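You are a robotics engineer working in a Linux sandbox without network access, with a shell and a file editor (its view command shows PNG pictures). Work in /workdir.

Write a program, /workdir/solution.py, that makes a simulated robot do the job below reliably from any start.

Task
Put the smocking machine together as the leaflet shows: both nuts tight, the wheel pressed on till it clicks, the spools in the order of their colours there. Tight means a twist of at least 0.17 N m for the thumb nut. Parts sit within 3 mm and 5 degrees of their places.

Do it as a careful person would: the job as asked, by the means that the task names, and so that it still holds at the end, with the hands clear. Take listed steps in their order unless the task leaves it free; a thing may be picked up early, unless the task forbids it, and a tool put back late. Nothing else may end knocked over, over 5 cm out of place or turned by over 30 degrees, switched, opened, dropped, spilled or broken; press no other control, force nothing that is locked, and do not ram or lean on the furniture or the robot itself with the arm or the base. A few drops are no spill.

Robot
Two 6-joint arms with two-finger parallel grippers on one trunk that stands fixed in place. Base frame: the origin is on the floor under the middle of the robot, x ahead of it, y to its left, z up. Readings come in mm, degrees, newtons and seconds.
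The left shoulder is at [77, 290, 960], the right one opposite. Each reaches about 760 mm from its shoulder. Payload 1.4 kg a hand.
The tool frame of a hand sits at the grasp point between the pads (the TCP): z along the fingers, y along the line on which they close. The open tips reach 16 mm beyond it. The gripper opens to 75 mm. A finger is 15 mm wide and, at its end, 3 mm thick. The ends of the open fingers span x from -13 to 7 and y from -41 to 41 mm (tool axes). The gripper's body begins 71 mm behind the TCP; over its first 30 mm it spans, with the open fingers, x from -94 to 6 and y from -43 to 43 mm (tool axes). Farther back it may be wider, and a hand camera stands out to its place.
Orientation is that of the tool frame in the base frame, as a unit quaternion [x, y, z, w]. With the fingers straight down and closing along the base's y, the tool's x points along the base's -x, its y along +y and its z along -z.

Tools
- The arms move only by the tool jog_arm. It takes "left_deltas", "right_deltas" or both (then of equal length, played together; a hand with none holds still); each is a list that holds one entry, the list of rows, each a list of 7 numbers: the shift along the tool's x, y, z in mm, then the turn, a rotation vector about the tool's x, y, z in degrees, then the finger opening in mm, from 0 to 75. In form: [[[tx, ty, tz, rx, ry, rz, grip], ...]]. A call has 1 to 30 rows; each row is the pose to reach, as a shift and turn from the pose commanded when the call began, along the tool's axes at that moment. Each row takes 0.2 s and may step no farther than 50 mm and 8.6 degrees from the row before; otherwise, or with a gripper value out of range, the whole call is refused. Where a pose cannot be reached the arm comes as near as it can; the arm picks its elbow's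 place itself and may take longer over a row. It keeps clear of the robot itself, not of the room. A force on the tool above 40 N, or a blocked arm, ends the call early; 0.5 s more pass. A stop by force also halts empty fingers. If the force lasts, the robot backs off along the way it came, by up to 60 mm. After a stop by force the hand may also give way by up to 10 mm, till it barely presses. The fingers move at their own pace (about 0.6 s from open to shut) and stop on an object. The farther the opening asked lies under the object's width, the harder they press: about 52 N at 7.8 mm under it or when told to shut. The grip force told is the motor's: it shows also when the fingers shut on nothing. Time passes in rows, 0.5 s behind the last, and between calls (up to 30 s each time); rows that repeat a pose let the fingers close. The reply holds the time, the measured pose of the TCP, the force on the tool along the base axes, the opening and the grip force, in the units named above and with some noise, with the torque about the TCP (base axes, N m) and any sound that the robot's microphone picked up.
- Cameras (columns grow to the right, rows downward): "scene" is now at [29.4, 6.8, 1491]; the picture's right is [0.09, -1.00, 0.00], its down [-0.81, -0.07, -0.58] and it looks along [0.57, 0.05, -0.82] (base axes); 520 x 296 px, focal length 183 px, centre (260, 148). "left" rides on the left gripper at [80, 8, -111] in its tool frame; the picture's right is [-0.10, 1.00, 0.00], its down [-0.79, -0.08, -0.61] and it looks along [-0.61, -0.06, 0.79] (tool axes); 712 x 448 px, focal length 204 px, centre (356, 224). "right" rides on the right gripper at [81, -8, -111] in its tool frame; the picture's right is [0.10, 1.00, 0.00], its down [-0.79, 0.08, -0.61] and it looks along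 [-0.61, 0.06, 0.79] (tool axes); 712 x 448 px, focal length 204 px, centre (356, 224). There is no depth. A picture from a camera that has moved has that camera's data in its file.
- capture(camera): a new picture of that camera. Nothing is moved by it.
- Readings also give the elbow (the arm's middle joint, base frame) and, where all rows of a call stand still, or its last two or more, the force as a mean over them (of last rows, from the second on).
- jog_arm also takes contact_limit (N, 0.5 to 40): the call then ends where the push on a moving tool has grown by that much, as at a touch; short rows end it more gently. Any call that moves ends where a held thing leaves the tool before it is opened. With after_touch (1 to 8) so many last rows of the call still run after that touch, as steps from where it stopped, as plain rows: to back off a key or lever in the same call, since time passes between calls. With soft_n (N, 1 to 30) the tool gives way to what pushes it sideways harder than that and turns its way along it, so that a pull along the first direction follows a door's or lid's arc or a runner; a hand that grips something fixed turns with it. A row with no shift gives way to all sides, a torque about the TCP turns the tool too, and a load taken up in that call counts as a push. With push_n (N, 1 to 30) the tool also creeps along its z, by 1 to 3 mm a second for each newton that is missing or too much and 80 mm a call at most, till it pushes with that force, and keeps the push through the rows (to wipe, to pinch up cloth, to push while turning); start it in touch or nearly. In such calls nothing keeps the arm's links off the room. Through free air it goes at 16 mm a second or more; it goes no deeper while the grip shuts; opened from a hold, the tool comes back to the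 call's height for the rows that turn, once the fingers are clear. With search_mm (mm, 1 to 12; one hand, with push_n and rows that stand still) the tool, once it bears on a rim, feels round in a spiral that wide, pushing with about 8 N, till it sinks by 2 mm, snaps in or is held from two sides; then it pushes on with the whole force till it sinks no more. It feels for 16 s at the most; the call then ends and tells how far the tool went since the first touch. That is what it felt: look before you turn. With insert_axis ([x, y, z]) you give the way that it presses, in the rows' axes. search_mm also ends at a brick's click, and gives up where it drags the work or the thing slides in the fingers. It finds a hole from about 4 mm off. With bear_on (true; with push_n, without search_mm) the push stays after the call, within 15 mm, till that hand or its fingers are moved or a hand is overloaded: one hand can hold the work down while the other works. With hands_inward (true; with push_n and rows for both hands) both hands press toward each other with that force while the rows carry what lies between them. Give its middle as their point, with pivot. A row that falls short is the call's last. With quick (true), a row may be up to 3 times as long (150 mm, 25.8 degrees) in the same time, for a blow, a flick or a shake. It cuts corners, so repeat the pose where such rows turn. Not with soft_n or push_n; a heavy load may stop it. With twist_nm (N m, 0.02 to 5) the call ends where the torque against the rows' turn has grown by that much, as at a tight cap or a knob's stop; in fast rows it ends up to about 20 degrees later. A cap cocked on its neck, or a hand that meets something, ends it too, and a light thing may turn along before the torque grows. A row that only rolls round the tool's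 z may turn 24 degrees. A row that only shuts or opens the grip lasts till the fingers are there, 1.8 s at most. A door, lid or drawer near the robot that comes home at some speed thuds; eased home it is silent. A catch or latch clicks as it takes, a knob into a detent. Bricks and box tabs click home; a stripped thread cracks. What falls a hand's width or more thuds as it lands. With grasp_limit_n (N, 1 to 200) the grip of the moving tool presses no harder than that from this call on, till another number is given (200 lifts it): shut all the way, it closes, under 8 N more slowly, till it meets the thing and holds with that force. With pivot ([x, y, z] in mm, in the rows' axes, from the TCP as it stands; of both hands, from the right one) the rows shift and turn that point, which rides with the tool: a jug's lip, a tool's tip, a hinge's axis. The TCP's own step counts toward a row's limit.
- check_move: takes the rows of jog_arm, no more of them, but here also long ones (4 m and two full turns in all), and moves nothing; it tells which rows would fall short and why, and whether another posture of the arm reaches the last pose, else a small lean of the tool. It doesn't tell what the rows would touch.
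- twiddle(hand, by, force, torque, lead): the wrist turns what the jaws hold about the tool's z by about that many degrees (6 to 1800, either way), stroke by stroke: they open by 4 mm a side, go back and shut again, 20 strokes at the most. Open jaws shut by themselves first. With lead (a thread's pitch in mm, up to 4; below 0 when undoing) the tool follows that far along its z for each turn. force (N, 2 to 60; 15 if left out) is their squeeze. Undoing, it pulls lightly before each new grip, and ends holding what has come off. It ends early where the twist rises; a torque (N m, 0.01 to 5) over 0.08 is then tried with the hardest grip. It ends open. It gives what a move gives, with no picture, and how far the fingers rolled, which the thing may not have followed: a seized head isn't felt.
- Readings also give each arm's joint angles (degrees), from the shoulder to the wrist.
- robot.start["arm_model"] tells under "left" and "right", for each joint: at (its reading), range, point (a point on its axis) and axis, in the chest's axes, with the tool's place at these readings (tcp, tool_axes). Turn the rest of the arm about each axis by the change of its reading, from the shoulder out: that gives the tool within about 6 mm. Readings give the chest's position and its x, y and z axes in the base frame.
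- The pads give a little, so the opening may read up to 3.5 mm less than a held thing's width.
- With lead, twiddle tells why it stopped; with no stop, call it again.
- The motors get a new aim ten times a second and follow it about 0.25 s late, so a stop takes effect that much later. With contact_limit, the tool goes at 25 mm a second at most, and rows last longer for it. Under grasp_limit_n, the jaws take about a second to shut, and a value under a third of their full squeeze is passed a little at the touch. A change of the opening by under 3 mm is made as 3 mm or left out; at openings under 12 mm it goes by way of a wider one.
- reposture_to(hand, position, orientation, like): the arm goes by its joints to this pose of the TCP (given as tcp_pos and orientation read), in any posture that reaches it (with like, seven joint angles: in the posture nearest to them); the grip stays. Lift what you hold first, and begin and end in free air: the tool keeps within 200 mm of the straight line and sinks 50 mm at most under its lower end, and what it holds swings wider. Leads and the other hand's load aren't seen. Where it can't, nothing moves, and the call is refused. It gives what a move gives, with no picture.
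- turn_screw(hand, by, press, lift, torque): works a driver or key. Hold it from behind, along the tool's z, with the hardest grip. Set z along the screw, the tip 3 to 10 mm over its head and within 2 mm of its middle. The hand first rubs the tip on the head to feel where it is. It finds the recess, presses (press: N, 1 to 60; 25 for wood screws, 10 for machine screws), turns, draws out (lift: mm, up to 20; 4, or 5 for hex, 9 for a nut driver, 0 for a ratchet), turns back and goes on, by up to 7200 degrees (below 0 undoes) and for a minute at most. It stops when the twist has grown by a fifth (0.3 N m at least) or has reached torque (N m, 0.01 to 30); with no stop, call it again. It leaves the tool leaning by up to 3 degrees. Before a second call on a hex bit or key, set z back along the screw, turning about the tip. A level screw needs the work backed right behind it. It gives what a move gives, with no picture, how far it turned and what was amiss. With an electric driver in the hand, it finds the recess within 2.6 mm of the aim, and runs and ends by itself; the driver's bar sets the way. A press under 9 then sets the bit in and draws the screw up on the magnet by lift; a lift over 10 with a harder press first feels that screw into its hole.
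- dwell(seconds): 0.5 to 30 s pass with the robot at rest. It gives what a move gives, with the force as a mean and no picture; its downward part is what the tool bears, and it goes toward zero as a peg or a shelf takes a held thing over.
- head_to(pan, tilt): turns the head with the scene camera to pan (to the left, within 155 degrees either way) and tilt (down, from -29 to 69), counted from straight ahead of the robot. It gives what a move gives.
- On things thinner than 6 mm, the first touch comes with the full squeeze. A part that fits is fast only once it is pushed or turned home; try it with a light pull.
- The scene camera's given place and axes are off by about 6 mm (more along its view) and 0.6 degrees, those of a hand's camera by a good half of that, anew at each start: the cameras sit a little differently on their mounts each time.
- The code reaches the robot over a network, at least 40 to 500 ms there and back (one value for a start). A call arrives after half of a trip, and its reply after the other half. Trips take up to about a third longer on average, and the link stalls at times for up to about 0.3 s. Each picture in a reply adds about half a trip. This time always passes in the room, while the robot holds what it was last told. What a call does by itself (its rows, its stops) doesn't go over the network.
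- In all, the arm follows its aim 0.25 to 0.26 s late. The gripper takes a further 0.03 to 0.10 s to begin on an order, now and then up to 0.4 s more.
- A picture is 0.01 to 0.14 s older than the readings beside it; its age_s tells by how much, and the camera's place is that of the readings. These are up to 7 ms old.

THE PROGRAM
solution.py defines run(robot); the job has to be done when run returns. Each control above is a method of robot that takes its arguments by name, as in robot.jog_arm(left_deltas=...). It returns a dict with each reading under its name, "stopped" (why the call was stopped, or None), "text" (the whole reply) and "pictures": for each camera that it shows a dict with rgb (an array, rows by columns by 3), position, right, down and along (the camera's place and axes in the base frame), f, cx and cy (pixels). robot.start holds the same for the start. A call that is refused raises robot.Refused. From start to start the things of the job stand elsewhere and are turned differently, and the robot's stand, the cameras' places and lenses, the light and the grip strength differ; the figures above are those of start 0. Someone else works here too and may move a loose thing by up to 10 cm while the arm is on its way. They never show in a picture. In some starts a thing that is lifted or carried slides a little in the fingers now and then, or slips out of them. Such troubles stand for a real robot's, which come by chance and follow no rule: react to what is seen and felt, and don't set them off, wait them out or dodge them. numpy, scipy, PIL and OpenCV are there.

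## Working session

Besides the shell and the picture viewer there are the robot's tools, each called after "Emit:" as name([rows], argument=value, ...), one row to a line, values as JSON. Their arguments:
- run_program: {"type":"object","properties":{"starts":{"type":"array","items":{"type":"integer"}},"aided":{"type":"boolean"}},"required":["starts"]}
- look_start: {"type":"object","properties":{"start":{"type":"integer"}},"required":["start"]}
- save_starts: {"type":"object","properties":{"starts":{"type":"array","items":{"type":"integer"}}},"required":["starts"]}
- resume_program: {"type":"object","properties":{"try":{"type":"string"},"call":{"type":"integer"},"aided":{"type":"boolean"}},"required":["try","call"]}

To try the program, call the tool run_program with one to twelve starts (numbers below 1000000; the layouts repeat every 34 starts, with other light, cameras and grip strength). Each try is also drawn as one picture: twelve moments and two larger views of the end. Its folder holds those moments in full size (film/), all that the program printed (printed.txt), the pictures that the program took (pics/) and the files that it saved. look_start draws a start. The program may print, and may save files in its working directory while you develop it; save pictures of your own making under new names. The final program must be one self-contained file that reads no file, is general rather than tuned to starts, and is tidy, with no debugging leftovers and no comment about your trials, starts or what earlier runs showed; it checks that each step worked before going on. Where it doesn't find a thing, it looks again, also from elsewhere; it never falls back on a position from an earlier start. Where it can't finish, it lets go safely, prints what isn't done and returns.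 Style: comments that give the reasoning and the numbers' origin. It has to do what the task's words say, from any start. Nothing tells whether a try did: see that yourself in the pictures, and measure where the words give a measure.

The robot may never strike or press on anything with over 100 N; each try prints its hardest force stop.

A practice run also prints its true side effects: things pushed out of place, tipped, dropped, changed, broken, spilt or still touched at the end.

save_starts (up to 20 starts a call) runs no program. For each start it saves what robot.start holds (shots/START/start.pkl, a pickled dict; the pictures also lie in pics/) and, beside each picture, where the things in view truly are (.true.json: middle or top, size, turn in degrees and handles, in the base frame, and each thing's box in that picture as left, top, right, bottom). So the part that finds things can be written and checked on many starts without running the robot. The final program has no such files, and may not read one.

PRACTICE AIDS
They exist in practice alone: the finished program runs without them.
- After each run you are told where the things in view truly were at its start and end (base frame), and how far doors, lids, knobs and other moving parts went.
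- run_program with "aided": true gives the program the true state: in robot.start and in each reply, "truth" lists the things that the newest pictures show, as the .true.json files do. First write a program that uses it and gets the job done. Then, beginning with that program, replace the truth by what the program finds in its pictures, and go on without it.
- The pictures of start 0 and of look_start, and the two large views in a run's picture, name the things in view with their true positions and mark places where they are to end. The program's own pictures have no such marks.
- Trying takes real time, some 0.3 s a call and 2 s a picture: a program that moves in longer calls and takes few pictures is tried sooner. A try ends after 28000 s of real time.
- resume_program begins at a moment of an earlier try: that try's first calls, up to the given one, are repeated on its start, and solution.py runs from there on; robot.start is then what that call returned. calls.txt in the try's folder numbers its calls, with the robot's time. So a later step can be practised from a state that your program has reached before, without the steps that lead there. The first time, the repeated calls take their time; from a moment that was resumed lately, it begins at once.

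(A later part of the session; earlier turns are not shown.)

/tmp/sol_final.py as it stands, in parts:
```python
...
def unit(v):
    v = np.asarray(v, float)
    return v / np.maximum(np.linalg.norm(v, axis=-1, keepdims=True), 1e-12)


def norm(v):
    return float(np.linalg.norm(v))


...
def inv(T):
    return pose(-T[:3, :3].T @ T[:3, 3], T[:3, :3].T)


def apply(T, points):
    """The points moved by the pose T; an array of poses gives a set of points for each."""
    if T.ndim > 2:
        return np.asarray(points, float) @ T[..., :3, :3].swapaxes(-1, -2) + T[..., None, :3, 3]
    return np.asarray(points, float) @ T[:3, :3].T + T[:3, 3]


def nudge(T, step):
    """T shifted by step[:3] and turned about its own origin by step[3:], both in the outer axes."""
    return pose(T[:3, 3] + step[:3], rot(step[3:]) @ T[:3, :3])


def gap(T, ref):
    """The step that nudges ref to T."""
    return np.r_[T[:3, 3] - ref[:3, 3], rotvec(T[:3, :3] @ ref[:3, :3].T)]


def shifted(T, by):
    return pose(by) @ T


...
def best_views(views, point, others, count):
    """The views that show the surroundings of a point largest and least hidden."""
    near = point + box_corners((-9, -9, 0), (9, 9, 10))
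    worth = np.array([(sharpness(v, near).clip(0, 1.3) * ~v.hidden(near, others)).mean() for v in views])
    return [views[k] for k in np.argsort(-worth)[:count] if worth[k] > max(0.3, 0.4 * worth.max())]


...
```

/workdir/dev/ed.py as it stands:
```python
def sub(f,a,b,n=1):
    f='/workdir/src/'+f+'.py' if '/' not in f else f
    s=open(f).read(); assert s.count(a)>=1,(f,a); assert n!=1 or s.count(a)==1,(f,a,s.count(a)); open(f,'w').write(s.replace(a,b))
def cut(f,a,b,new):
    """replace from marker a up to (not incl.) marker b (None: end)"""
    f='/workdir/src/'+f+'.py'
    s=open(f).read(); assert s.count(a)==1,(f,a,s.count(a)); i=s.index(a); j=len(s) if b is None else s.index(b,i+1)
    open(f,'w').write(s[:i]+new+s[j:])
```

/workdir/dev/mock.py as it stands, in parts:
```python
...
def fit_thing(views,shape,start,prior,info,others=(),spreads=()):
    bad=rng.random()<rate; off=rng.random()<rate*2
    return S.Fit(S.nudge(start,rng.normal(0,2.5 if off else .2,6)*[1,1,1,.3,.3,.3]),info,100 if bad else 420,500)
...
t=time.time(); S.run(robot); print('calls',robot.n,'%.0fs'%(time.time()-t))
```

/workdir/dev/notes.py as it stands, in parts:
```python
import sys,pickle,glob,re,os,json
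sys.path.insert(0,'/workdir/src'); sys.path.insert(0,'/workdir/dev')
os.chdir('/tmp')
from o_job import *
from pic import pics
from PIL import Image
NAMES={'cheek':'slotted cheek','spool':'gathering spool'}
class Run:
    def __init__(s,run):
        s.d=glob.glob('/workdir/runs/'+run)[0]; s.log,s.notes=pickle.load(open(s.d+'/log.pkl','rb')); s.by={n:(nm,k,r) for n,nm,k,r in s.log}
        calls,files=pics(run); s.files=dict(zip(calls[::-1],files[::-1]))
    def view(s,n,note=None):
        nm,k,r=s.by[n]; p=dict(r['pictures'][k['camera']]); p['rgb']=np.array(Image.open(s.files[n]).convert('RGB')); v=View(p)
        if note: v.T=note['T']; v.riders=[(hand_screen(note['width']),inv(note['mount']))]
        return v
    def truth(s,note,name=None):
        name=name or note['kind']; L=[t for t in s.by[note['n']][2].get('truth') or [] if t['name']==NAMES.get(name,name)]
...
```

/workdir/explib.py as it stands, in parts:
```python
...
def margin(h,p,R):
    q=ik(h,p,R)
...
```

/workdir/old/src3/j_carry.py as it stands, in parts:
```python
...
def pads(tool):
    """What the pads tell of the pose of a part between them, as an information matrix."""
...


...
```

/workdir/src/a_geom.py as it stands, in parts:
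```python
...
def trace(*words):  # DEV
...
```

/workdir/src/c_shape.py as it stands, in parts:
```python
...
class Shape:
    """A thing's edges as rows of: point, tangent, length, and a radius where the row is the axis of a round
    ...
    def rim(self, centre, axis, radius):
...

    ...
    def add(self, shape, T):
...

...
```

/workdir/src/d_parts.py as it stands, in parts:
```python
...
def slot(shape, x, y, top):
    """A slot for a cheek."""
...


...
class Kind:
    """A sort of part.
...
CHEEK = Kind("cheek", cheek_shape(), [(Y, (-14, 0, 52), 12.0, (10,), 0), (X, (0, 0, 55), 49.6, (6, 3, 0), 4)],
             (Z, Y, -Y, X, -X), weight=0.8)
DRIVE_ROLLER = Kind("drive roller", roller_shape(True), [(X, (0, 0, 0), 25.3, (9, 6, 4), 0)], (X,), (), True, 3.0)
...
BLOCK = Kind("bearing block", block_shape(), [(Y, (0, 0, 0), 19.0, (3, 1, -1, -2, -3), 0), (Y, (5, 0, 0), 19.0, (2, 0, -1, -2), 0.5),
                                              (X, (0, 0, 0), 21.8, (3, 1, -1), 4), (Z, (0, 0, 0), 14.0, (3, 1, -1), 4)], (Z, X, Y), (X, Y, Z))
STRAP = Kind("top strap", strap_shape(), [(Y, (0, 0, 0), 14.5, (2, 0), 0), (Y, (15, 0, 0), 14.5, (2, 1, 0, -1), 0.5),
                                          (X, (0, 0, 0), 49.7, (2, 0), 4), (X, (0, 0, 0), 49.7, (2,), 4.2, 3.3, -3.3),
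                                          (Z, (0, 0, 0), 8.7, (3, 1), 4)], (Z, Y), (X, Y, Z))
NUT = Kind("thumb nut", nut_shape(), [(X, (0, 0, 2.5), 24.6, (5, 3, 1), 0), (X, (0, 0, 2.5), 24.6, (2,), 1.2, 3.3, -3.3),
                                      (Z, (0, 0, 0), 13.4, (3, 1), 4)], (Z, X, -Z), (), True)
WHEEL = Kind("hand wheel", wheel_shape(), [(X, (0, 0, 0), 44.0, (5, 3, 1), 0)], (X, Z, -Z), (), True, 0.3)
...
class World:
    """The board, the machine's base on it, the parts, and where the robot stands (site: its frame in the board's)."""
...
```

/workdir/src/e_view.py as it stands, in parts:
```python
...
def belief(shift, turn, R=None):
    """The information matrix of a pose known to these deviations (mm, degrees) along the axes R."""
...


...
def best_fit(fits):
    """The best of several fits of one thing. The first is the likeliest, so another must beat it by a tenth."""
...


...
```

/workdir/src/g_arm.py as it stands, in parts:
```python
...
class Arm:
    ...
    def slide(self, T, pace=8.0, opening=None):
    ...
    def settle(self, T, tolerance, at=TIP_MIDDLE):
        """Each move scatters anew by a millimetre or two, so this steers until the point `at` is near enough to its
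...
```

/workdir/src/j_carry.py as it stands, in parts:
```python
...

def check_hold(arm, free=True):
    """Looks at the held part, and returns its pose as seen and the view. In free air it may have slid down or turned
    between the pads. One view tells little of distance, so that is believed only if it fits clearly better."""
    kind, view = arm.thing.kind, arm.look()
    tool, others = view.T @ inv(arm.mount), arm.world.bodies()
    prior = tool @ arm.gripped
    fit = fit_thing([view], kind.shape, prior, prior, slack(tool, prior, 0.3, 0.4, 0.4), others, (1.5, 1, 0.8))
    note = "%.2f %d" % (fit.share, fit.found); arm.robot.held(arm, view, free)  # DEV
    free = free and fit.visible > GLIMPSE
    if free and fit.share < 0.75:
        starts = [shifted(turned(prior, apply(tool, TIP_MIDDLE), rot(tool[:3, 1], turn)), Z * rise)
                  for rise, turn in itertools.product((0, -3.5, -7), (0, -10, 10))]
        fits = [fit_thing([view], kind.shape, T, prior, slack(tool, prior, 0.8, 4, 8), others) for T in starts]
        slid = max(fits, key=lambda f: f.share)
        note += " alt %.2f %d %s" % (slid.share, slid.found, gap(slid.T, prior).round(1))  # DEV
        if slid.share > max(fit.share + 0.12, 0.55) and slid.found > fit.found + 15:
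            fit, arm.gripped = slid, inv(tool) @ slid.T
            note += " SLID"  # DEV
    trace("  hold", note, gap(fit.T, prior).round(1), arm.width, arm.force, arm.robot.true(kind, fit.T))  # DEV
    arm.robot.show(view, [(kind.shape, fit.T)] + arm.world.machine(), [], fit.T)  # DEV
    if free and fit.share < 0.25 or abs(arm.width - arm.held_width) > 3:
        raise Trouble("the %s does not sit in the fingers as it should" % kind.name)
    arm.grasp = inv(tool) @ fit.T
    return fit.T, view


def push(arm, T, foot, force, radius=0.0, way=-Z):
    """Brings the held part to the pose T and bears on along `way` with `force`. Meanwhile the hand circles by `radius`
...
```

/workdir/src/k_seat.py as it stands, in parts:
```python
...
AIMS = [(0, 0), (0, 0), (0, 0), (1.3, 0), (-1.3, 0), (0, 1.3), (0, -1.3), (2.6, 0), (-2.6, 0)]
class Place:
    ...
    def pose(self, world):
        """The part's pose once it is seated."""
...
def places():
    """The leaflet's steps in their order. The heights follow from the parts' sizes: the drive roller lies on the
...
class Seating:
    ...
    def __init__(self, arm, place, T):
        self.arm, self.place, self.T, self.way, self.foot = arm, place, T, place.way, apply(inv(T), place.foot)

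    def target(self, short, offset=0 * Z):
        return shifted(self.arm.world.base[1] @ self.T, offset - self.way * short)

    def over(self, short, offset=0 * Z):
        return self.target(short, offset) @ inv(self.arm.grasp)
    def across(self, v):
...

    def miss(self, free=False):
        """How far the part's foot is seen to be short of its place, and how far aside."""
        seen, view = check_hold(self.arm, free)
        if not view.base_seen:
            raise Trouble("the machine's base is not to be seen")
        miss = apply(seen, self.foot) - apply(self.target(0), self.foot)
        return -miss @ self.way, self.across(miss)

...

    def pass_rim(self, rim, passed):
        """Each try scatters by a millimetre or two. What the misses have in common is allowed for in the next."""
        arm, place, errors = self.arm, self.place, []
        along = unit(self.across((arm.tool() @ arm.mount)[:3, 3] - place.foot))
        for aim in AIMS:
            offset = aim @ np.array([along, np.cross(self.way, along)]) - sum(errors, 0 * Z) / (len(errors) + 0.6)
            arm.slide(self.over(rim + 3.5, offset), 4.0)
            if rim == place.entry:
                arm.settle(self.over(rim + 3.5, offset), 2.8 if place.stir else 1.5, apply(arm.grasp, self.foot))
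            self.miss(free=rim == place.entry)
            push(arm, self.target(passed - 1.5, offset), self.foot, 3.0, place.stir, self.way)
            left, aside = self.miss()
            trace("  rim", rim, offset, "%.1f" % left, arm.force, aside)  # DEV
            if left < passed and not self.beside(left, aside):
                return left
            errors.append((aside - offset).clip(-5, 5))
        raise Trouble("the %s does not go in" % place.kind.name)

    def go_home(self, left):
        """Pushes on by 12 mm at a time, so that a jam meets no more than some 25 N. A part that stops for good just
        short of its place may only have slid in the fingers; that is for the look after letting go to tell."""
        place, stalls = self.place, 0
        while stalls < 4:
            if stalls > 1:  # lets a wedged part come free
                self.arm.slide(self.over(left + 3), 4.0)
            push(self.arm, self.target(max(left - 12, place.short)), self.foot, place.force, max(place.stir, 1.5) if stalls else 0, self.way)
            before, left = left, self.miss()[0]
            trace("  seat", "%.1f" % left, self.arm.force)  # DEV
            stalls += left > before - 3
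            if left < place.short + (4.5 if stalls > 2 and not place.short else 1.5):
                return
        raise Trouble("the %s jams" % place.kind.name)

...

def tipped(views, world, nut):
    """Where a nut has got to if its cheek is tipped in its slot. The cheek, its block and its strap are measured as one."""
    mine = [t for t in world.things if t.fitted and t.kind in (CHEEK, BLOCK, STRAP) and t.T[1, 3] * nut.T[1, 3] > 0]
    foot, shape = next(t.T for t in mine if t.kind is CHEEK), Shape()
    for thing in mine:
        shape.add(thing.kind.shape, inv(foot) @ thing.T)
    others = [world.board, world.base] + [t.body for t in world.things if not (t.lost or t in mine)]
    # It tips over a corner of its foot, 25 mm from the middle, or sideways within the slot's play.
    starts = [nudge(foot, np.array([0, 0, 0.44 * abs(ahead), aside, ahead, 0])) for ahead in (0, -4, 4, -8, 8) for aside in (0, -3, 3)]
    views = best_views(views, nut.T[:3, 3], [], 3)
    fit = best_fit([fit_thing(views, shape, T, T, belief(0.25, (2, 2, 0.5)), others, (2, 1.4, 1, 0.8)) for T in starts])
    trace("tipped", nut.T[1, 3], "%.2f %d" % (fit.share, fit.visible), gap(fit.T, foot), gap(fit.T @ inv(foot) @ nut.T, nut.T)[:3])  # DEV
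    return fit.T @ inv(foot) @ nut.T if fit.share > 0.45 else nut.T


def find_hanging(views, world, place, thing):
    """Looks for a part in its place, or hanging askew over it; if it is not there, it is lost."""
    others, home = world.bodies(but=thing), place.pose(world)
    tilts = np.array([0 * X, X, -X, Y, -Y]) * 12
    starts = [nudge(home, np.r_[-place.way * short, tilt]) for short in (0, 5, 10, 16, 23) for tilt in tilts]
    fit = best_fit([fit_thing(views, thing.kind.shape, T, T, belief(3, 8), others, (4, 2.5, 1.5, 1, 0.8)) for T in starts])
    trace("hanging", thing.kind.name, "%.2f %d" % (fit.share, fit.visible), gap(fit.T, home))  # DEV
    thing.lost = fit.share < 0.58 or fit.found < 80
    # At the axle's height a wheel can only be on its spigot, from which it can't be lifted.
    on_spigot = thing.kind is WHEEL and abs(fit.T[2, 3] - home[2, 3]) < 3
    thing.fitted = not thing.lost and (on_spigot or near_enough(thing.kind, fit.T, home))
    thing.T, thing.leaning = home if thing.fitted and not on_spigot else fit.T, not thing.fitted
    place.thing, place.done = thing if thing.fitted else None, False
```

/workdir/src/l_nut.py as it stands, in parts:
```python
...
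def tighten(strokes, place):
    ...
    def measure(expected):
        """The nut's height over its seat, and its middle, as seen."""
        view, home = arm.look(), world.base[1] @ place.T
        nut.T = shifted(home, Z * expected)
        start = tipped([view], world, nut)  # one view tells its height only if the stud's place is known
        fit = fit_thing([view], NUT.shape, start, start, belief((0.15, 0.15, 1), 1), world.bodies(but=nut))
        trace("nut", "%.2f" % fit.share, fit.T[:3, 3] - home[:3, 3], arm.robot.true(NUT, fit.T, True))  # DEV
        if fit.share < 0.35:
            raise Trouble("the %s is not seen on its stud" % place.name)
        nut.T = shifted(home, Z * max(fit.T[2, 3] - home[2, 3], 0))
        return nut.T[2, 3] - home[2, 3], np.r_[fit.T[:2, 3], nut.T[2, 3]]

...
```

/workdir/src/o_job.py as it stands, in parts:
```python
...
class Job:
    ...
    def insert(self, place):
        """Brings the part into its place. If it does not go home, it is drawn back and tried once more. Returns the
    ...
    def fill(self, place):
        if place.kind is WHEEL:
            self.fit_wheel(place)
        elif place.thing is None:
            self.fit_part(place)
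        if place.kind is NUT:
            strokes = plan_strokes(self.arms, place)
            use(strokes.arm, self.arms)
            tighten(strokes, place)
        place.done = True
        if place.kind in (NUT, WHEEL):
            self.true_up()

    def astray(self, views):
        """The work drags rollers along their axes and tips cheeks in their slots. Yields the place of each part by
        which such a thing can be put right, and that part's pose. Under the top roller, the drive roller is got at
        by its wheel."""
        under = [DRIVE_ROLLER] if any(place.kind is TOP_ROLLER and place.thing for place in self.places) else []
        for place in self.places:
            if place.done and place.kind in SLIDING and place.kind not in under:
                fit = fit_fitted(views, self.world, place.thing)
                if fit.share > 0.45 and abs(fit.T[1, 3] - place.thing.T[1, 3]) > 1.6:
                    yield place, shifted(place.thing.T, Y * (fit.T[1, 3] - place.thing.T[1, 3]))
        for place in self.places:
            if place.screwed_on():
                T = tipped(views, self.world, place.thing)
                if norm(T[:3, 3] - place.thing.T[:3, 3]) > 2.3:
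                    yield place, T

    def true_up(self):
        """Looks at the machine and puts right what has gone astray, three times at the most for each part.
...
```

```bash
cd /workdir; python - <<'E'
import sys; sys.path.insert(0,'dev')
from ed import *
sub('j_carry','''def check_hold(arm, free=True):
    """Looks at the held part, and returns its pose as seen and the view. In free air it may have slid down or turned
    between the pads. One view tells little of distance, so that is believed only if it fits clearly better."""''','''def check_hold(arm, free=True, margin=0.12):
    """Looks at the held part, and returns its pose as seen and the view. In free air it may have slid down or turned
    between the pads. One view tells little of distance, so that is believed only if it fits better by the margin."""''')
sub('j_carry','''    if free and fit.share < 0.75:''','''    if free and fit.share < 0.87 - margin:''')
sub('j_carry','''if slid.share > max(fit.share + 0.12, 0.55) and slid.found > fit.found + 15:''','''if slid.share > max(fit.share + margin, 0.55) and slid.found > fit.found + 125 * margin:''')
sub('k_seat','''        self.arm, self.place, self.T, self.way, self.foot = arm, place, T, place.way, apply(inv(T), place.foot)

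    def target(self, short, offset=0 * Z):
        return shifted(self.arm.world.base[1] @ self.T, offset - self.way * short)
''','''        self.arm, self.place, self.T, self.way, self.foot = arm, place, T, place.way, apply(inv(T), place.foot)
        self.lean, self.view = 0.0, None  # mm by which the top of the cheek under it is off to the left; the last view

    def target(self, short, offset=0 * Z):
        return shifted(self.arm.world.base[1] @ self.T, offset + Y * self.lean - self.way * short)
''')
sub('k_seat','''    def miss(self, free=False):
        """How far the part's foot is seen to be short of its place, and how far aside."""
        seen, view = check_hold(self.arm, free)
        if not view.base_seen:''','''    def miss(self, free=False, **options):
        """How far the part's foot is seen to be short of its place, and how far aside."""
        seen, self.view = check_hold(self.arm, free, **options)
        if not self.view.base_seen:''')
sub('k_seat','''    def pass_rim(self, rim, passed):
        """Each try scatters by a millimetre or two. What the misses have in common is allowed for in the next."""
        arm, place, errors = self.arm, self.place, []
        along = unit(self.across((arm.tool() @ arm.mount)[:3, 3] - place.foot))
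        for aim in AIMS:
            offset = aim @ np.array([along, np.cross(self.way, along)]) - sum(errors, 0 * Z) / (len(errors) + 0.6)
            arm.slide(self.over(rim + 3.5, offset), 4.0)
            if rim == place.entry:
                arm.settle(self.over(rim + 3.5, offset), 2.8 if place.stir else 1.5, apply(arm.grasp, self.foot))
            self.miss(free=rim == place.entry)
            push(''','''    def hover(self, offset, failures):
        """Comes to rest just short of the first rim. A part that bears on a cheek drags it along instead of sliding
        on it, and may leave it tipped; so a block, which has a millimetre to spare, is aimed with more care. After two
        failures, even a faint sign that the part has slid in the fingers is believed."""
        arm, place = self.arm, self.place
        for _ in range(2):
            tool, lean = self.over(place.entry + 3.5, offset), self.lean
            arm.slide(tool, 4.0)
            arm.settle(tool, 1.5 if place.kind is BLOCK or not place.stir else 2.8, apply(arm.grasp, self.foot))
            self.miss(free=True, margin=0.12 if failures < 2 else 0.04)
            if place.kind in (BLOCK, STRAP, NUT):
                held = [(place.kind.shape, arm.tool() @ arm.grasp)]
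                top = tipped([self.view], arm.world, pose(apply(arm.world.base[1], place.foot) + Z * place.entry), held)
                lean = apply(inv(arm.world.base[1]), top[:3, 3])[1] - place.foot[1]
            if abs(lean - self.lean) < 1.2:
                break
            self.lean = lean

    def pass_rim(self, rim, passed):
        """Each try scatters by a millimetre or two. What the misses have in common is allowed for in the next."""
        arm, place, errors = self.arm, self.place, []
        along = unit(self.across((arm.tool() @ arm.mount)[:3, 3] - place.foot))
        for aim in AIMS:
            offset = aim @ np.array([along, np.cross(self.way, along)]) - sum(errors, 0 * Z) / (len(errors) + 0.6)
            if rim == place.entry:
                self.hover(offset, len(errors))
            else:
                arm.slide(self.over(rim + 3.5, offset), 4.0)
                self.miss()
            push(''')
sub('k_seat','''            trace("  rim", rim, offset, "%.1f" % left, arm.force, aside)  # DEV''','''            trace("  rim", rim, offset, "%.1f" % left, arm.force, aside, self.lean)  # DEV''')
sub('k_seat','''        place, stalls = self.place, 0
''','''        place, stalls, self.lean = self.place, 0, 0.0  # on its way down it sets the cheek upright
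''')
cut('k_seat','def tipped(','def find_hanging','''def tipped(views, world, T, held=()):
    """Where the pose T on a cheek has got to if that is tipped in its slot. The cheek, its block and its strap are
    measured as one."""
    side = (inv(world.base[1]) @ T)[1, 3]
    mine = [t for t in world.things if t.fitted and t.kind in (CHEEK, BLOCK, STRAP) and (inv(world.base[1]) @ t.T)[1, 3] * side > 0]
    foot, shape = next(t.T for t in mine if t.kind is CHEEK), Shape()
    for thing in mine:
        shape.add(thing.kind.shape, inv(foot) @ thing.T)
    others = [world.board, world.base, *held] + [t.body for t in world.things if not (t.lost or t.held or t in mine)]
    # It tips over a corner of its foot, 25 mm from the middle, or sideways within the slot's play.
    starts = [nudge(foot, np.array([0, 0, 0.44 * abs(ahead), aside, ahead, 0])) for ahead in (0, -4, 4, -8, 8) for aside in (0, -3, 3)]
    views = best_views(views, T[:3, 3], [], 3)
    fit = best_fit([fit_thing(views, shape, start, start, belief(0.25, (2, 2, 0.5)), others, (2, 1.4, 1, 0.8)) for start in starts])
    trace("tipped", T[1, 3], "%.2f %d" % (fit.share, fit.visible), gap(fit.T, foot), gap(fit.T @ inv(foot) @ T, T)[:3])  # DEV
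    return fit.T @ inv(foot) @ T if fit.share > 0.45 else T


''')
sub('l_nut','tipped([view], world, nut)','tipped([view], world, nut.T)')
sub('o_job','tipped(views, self.world, place.thing)','tipped(views, self.world, place.thing.T)')
sub('o_job','if place.kind in (NUT, WHEEL):\n            self.true_up()','if place.kind in (DRIVE_ROLLER, BLOCK, NUT, WHEEL):\n            self.true_up()')
E
grep -n "def tipped" -B3 -A18 src/k_seat.py | tail -8; cat dev/ed.py; sed -n 1,70p dev/mock.py
```

```text
214-    views = best_views(views, T[:3, 3], [], 3)
215-    fit = best_fit([fit_thing(views, shape, start, start, belief(0.25, (2, 2, 0.5)), others, (2, 1.4, 1, 0.8)) for start in starts])
216-    trace("tipped", T[1, 3], "%.2f %d" % (fit.share, fit.visible), gap(fit.T, foot), gap(fit.T @ inv(foot) @ T, T)[:3])  # DEV
217-    return fit.T @ inv(foot) @ T if fit.share > 0.45 else T
218-
219-
220-def find_hanging(views, world, place, thing):
221-    """Looks for a part in its place, or hanging askew over it; if it is not there, it is lost."""
def sub(f,a,b,n=1):
    f='/workdir/src/'+f+'.py' if '/' not in f else f
    s=open(f).read(); assert s.count(a)>=1,(f,a); assert n!=1 or s.count(a)==1,(f,a,s.count(a)); open(f,'w').write(s.replace(a,b))
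def cut(f,a,b,new):
    """replace from marker a up to (not incl.) marker b (None: end)"""
    f='/workdir/src/'+f+'.py'
    s=open(f).read(); assert s.count(a)==1,(f,a,s.count(a)); i=s.index(a); j=len(s) if b is None else s.index(b,i+1)
    open(f,'w').write(s[:i]+new+s[j:])
"""smoke test: ideal robot, faked vision with random failures. usage: mock.py layout seed fail_rate"""
import sys,pickle,traceback,os,importlib.util,time
import numpy as np
lay,seed,rate=int(sys.argv[1]),int(sys.argv[2]),float(sys.argv[3])
spec=importlib.util.spec_from_file_location('S','/tmp/sol_final.py'); S=importlib.util.module_from_spec(spec); spec.loader.exec_module(S)
sys.path.insert(0,'/workdir/dev'); import truthlib as TL
from scipy.spatial.transform import Rotation
rng=np.random.default_rng(seed); tr=TL.truth(lay); B=TL.board_of(tr)
KIND={k.name:k for k in S.PARTS}
class Robot:
    class Refused(Exception): pass
    def __init__(s):
        s.start=pickle.load(open(f'/workdir/shots/{lay}/start.pkl','rb')); s.n=0; s.next=24.6
        s.T={a:S.pose(s.start[a+'_tcp_pos'],Rotation.from_quat(s.start[a+'_orientation']).as_matrix()) for a in('left','right')}; s.w=dict(left=75,right=75); s.o=dict(s.w)
    def reply(s,**k):
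        s.n+=1; r=dict(stopped=None,text='',pictures={})
        for a,side in(('left',1),('right',-1)):
            T=s.T[a]; r.update({a+'_joint angles':np.insert(S.backward(side,T),2,0),a+'_tcp_pos':T[:3,3],a+'_orientation':Rotation.from_matrix(T[:3,:3]).as_quat(),a+'_gripper_width':s.w[a],a+'_force':[0,0,0],a+'_moment':[0,0,0]})
        return {**r,**k}
    def jog_arm(s,**k):
        for a in s.T:
            rows=k.get(a+'_deltas')
            if rows:
                R=np.array(rows[0]); assert 1<=len(R)<=30 and np.isfinite(R).all(),len(R)
                d=np.diff(np.vstack([np.zeros(7),R]),axis=0); P=[np.eye(3)]+[S.rot(r[3:6]) for r in R]
                if np.linalg.norm(d[:,:3],axis=1).max()>50 or any(S.norm(S.rotvec(p.T@q))>8.6 for p,q in zip(P,P[1:])): print('  REFUSED',[f.name for f in traceback.extract_stack()[-7:-1]]); raise s.Refused('step')
                s.T[a]=s.T[a]@S.pose(R[-1,:3],S.rot(R[-1,3:6])); o=R[-1,6]; assert 0<=o<=75
                if o>0: s.w[a]=o
                elif s.o[a]>0: s.w[a]=s.next-1 if rng.random()>rate else 0; s.next=24.6
                if o==0 and s.w[a]>3 and rng.random()<rate/20 and 'grasp_limit_n' not in k: s.w[a]=0; return s.reply(stopped='left the tool')
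                s.o[a]=o
        if 'twist_nm' in k and rng.random()<.6: return s.reply(stopped='torque')
        if 'left_deltas' in k and 'right_deltas' in k and rng.random()<.2: return s.reply(heard='click')
        return s.reply(stopped='force' if rng.random()<rate/10 else None)
    def capture(s,camera): return s.reply(pictures={camera:s.start['pictures'][camera]})
robot=Robot()
def fit_thing(views,shape,start,prior,info,others=(),spreads=()):
    bad=rng.random()<rate; off=rng.random()<rate*2
    return S.Fit(S.nudge(start,rng.normal(0,2.5 if off else .2,6)*[1,1,1,.3,.3,.3]),info,100 if bad else 420,500)
S.fit_thing=fit_thing
S.locate_camera=lambda v,t,prior,info,o=():S.Fit(prior,info,450,500)
S.fit_camera=lambda s,start,prior,info,o=(),sp=():S.Fit(start,info,450,500)
S.follow_base=lambda *a: rng.random()>rate/4
S.Arm.find_mount=lambda s:True
def find_world(r):
    w=S.World(S.inv(B)); w.scenery=[(S.LEAFLET,S.pose((250,0,740)))]; return w
S.find_world=find_world
cols=[np.array(c,float) for c in([.8,.2,.4],[.8,.7,-.2],[-.3,.4,-.1],[-.4,-.2,.6],[.9,.9,.7])]
S.drawn_colours=lambda v,T:np.array(cols)
def place_lost(views,w):
    L=TL.things_of(tr,B)
    for t in w.lost():
        free=[x for x in L if x.kind.name==t.kind.name and all(S.norm(x.T[:3,3]-y.T[:3,3])>5 for y in w.loose())]
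        if free: t.T,t.lost,t.leaning=free[0].T,False,False
    for t,c in zip([t for t in w.things if t.kind is S.SPOOL],cols): t.colour=c
S.place_lost=place_lost; S.thread_colour=lambda v,w,t:t.colour
take=S.take
def take2(arm,thing,move): robot.next=thing.kind.widths[move.grasp]; take(arm,thing,move)
S.take=take2; beside=S.Seating.beside; S.Seating.beside=lambda s,l,a: beside(s,l,a) and rng.random()<rate
t=time.time(); S.run(robot); print('calls',robot.n,'%.0fs'%(time.time()-t))
```

```bash
cd /workdir; cat > dev/s10.py <<'E'
from notes import *
import k_seat
out={}
k_seat.trace=lambda *a:out.update(t=a)
def world_of(nt):
    w=World(pose(-nt['B'])); w.base=(w.base[0],nt['base'])
    for name,T,f in nt['things']:
        t=next(t for t in w.things if t.kind.name==name and t.lost); t.lost=False; t.T=T; t.fitted=f
    return w
rows=[]
for d in sorted(glob.glob('/workdir/runs/034_*')+glob.glob('/workdir/runs/033_*'))[int(sys.argv[1])::2]:
    R=Run(os.path.basename(d)); last=-9
    for nt in R.notes:
        k=Kind.known[nt['kind']]
        if not nt['free'] or k not in (BLOCK,STRAP,NUT): continue
        P=nt['T']@inv(nt['mount'])@nt['gripped']
        p=min((p for p in places() if p.kind is k),key=lambda p:norm(p.T[:3,3]-P[:3,3])); g=P[:3,3]-p.T[:3,3]
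        if norm(g[:2])>9 or not p.entry<g[2]<p.entry+7: continue
        w=world_of(nt); v=R.view(nt['n'],nt)
        top=tipped([v],w,pose(apply(w.base[1],p.foot)+Z*p.entry),[(k.shape,P)]); lean=apply(inv(w.base[1]),top[:3,3])[1]-p.foot[1]
        c=[t for t in R.by[nt['n']][2].get('truth') or [] if t['name']=='slotted cheek' and abs(t['centre'][1]-nt['B'][1]-p.T[1,3])<10]
        if not c: continue
        dy=apply(inv(w.base[1]),c[0]['centre']-nt['B'])[1]-p.T[1,3]; tl=c[0]['tilt']
        rows.append((lean,tl,float(out['t'][2].split()[0])))
        if abs(lean)>0.9 or tl>0 or rows[-1][2]<0.5: print(d[-8:],nt['n'],k.name,'lean %.1f'%lean,'true dy %.1f tilt %d'%(dy,tl),out['t'][2],out['t'][3].round(1))
r=np.array(rows); s=r[r[:,1]==0]; print(len(r),len(s),s[:,0].mean(),s[:,0].std(),np.percentile(r[:,2],[0,5,50]))
E
export OMP_NUM_THREADS=1; cd dev; (python s10.py 0 >/tmp/o0) & (python s10.py 1 >/tmp/o1); wait; cat /tmp/o0 /tmp/o1 | cut -c1-130
```

```text
start205 223 top strap lean -0.0 true dy -0.2 tilt 0 0.00 0 [0. 0. 0. 0. 0. 0.]
start205 249 top strap lean -0.0 true dy -0.0 tilt 0 0.00 0 [0. 0. 0. 0. 0. 0.]
start207 237 top strap lean 0.0 true dy -0.3 tilt 0 0.00 0 [0. 0. 0. 0. 0. 0.]
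start207 262 top strap lean 0.0 true dy 0.4 tilt 0 0.00 0 [0. 0. 0. 0. 0. 0.]
start216 251 top strap lean 0.0 true dy 0.2 tilt 0 0.00 0 [0. 0. 0. 0. 0. 0.]
start219 310 top strap lean 0.0 true dy -1.2 tilt 0 0.00 0 [0. 0. 0. 0. 0. 0.]
start219 338 top strap lean 0.0 true dy 0.4 tilt 0 0.00 0 [0. 0. 0. 0. 0. 0.]
start222 350 top strap lean -0.0 true dy -0.0 tilt 0 0.00 0 [0. 0. 0. 0. 0. 0.]
start230 259 top strap lean 0.0 true dy 0.3 tilt 0 0.00 0 [0. 0. 0. 0. 0. 0.]
start238 414 top strap lean 0.0 true dy -0.1 tilt 0 0.00 0 [0. 0. 0. 0. 0. 0.]
start238 443 top strap lean 0.0 true dy -0.1 tilt 0 0.00 0 [0. 0. 0. 0. 0. 0.]
start244 278 top strap lean 0.0 true dy -0.0 tilt 0 0.00 0 [0. 0. 0. 0. 0. 0.]
start244 303 top strap lean 0.0 true dy 0.5 tilt 0 0.00 0 [0. 0. 0. 0. 0. 0.]
start248 265 top strap lean 0.0 true dy -0.7 tilt 0 0.00 0 [0. 0. 0. 0. 0. 0.]
start248 315 top strap lean 0.0 true dy -0.1 tilt 0 0.00 0 [0. 0. 0. 0. 0. 0.]
start255 382 top strap lean -0.0 true dy -0.0 tilt 0 0.00 0 [0. 0. 0. 0. 0. 0.]
start255 409 top strap lean -0.0 true dy -0.0 tilt 0 0.00 0 [0. 0. 0. 0. 0. 0.]
start261 397 top strap lean -0.0 true dy -0.5 tilt 0 0.00 0 [0. 0. 0. 0. 0. 0.]
start261 425 top strap lean -0.0 true dy -0.5 tilt 0 0.00 0 [0. 0. 0. 0. 0. 0.]
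start264 265 top strap lean -0.0 true dy 0.5 tilt 0 0.00 0 [0. 0. 0. 0. 0. 0.]
start264 310 top strap lean -0.0 true dy 0.2 tilt 0 0.43 213 [-0.  -0.2  1.8 -2.7  3.6 -0. ]
123 123 -0.03736182579553334 0.29450664393679254 [0.   0.   0.69]
start206 294 top strap lean 0.0 true dy -0.0 tilt 0 0.00 0 [0. 0. 0. 0. 0. 0.]
start206 320 top strap lean 0.0 true dy -0.0 tilt 0 0.00 0 [0. 0. 0. 0. 0. 0.]
start214 243 top strap lean 0.0 true dy -0.5 tilt 0 0.00 0 [0. 0. 0. 0. 0. 0.]
start221 233 top strap lean -0.0 true dy 0.1 tilt 0 0.00 0 [0. 0. 0. 0. 0. 0.]
start221 257 top strap lean -0.0 true dy 0.1 tilt 0 0.00 0 [0. 0. 0. 0. 0. 0.]
start225 403 top strap lean 1.8 true dy 0.5 tilt 0 0.73 748 [ 0.   0.1  0.2 -1.1 -0.1  0.1]
start225 405 top strap lean 1.3 true dy 0.5 tilt 0 0.72 733 [-0.   0.1  0.2 -0.8 -0.   0.1]
start225 409 top strap lean 2.2 true dy 1.1 tilt 0 0.72 774 [-0.   0.2  0.3 -1.3  0.1  0.3]
start236 327 top strap lean 0.0 true dy -0.3 tilt 0 0.00 0 [0. 0. 0. 0. 0. 0.]
start236 355 top strap lean 0.0 true dy -0.3 tilt 0 0.00 0 [0. 0. 0. 0. 0. 0.]
start236 428 top strap lean 0.0 true dy -0.3 tilt 0 0.00 0 [0. 0. 0. 0. 0. 0.]
start246 274 top strap lean -0.0 true dy -0.3 tilt 0 0.00 0 [0. 0. 0. 0. 0. 0.]
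start246 278 top strap lean -0.0 true dy -0.3 tilt 0 0.00 0 [0. 0. 0. 0. 0. 0.]
start246 282 top strap lean -0.0 true dy -0.3 tilt 0 0.00 0 [0. 0. 0. 0. 0. 0.]
start246 286 top strap lean -0.0 true dy 0.2 tilt 0 0.00 0 [0. 0. 0. 0. 0. 0.]
start246 290 top strap lean -0.0 true dy 0.2 tilt 0 0.00 0 [0. 0. 0. 0. 0. 0.]
start246 294 top strap lean -0.0 true dy 0.2 tilt 0 0.00 0 [0. 0. 0. 0. 0. 0.]
start253 370 top strap lean 0.0 true dy -1.1 tilt 0 0.00 0 [0. 0. 0. 0. 0. 0.]
start253 374 top strap lean 0.0 true dy -0.1 tilt 0 0.00 0 [0. 0. 0. 0. 0. 0.]
start253 402 top strap lean 0.0 true dy 0.3 tilt 0 0.00 0 [0. 0. 0. 0. 0. 0.]
start257 254 top strap lean 0.0 true dy -0.2 tilt 0 0.00 0 [0. 0. 0. 0. 0. 0.]
start268 503 top strap lean -0.0 true dy 0.0 tilt 0 0.00 0 [0. 0. 0. 0. 0. 0.]
start268 547 top strap lean 2.7 true dy 0.4 tilt 0 0.61 145 [-0.  -0.2  0.  -2.   0.4 -0.2]
start268 714 thumb nut lean 1.0 true dy 0.2 tilt 0 0.70 322 [ 0.1  0.1 -0.  -0.7 -0.1 -0. ]
start268 726 thumb nut lean 6.6 true dy 0.2 tilt 0 0.69 115 [ 0.   0.1 -0.  -4.4  0.1  0.1]
start268 730 thumb nut lean 1.0 true dy -0.4 tilt 0 0.62 64 [-0.   0.1  3.5 -0.6 -8.3  0.1]
107 107 0.16535264065509653 0.7824729838070716 [0.   0.   0.72]
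```

```bash
cd /workdir; wc -l src/*.py; grep -n "def tipped" -A48 src/*.py
```

```text
    96 src/a_geom.py
   102 src/b_joints.py
   124 src/c_shape.py
   283 src/d_parts.py
   264 src/e_find.py
   217 src/e_view.py
    54 src/f_board.py
    74 src/f_hand.py
   314 src/g_arm.py
    46 src/h_leaflet.py
   166 src/i_plan.py
   172 src/j_carry.py
   232 src/k_seat.py
   118 src/l_nut.py
    62 src/m_wheel.py
   116 src/n_search.py
   340 src/o_job.py
  2780 total
src/k_seat.py:203:def tipped(views, world, T, held=()):
src/k_seat.py-204-    """Where the pose T on a cheek has got to if that is tipped in its slot. The cheek, its block and its strap are
src/k_seat.py-205-    measured as one."""
src/k_seat.py-206-    side = (inv(world.base[1]) @ T)[1, 3]
src/k_seat.py-207-    mine = [t for t in world.things if t.fitted and t.kind in (CHEEK, BLOCK, STRAP) and (inv(world.base[1]) @ t.T)[1, 3] * side > 0]
src/k_seat.py-208-    foot, shape = next(t.T for t in mine if t.kind is CHEEK), Shape()
src/k_seat.py-209-    for thing in mine:
src/k_seat.py-210-        shape.add(thing.kind.shape, inv(foot) @ thing.T)
src/k_seat.py-211-    others = [world.board, world.base, *held] + [t.body for t in world.things if not (t.lost or t.held or t in mine)]
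src/k_seat.py-212-    # It tips over a corner of its foot, 25 mm from the middle, or sideways within the slot's play.
src/k_seat.py-213-    starts = [nudge(foot, np.array([0, 0, 0.44 * abs(ahead), aside, ahead, 0])) for ahead in (0, -4, 4, -8, 8) for aside in (0, -3, 3)]
src/k_seat.py-214-    views = best_views(views, T[:3, 3], [], 3)
src/k_seat.py-215-    fit = best_fit([fit_thing(views, shape, start, start, belief(0.25, (2, 2, 0.5)), others, (2, 1.4, 1, 0.8)) for start in starts])
src/k_seat.py-216-    trace("tipped", T[1, 3], "%.2f %d" % (fit.share, fit.visible), gap(fit.T, foot), gap(fit.T @ inv(foot) @ T, T)[:3])  # DEV
src/k_seat.py-217-    return fit.T @ inv(foot) @ T if fit.share > 0.45 else T
src/k_seat.py-218-
src/k_seat.py-219-
src/k_seat.py-220-def find_hanging(views, world, place, thing):
src/k_seat.py-221-    """Looks for a part in its place, or hanging askew over it; if it is not there, it is lost."""
src/k_seat.py-222-    others, home = world.bodies(but=thing), place.pose(world)
src/k_seat.py-223-    tilts = np.array([0 * X, X, -X, Y, -Y]) * 12
src/k_seat.py-224-    starts = [nudge(home, np.r_[-place.way * short, tilt]) for short in (0, 5, 10, 16, 23) for tilt in tilts]
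src/k_seat.py-225-    fit = best_fit([fit_thing(views, thing.kind.shape, T, T, belief(3, 8), others, (4, 2.5, 1.5, 1, 0.8)) for T in starts])
src/k_seat.py-226-    trace("hanging", thing.kind.name, "%.2f %d" % (fit.share, fit.visible), gap(fit.T, home))  # DEV
src/k_seat.py-227-    thing.lost = fit.share < 0.58 or fit.found < 80
src/k_seat.py-228-    # At the axle's height a wheel can only be on its spigot, from which it can't be lifted.
src/k_seat.py-229-    on_spigot = thing.kind is WHEEL and abs(fit.T[2, 3] - home[2, 3]) < 3
src/k_seat.py-230-    thing.fitted = not thing.lost and (on_spigot or near_enough(thing.kind, fit.T, home))
src/k_seat.py-231-    thing.T, thing.leaning = home if thing.fitted and not on_spigot else fit.T, not thing.fitted
src/k_seat.py-232-    place.thing, place.done = thing if thing.fitted else None, False
```

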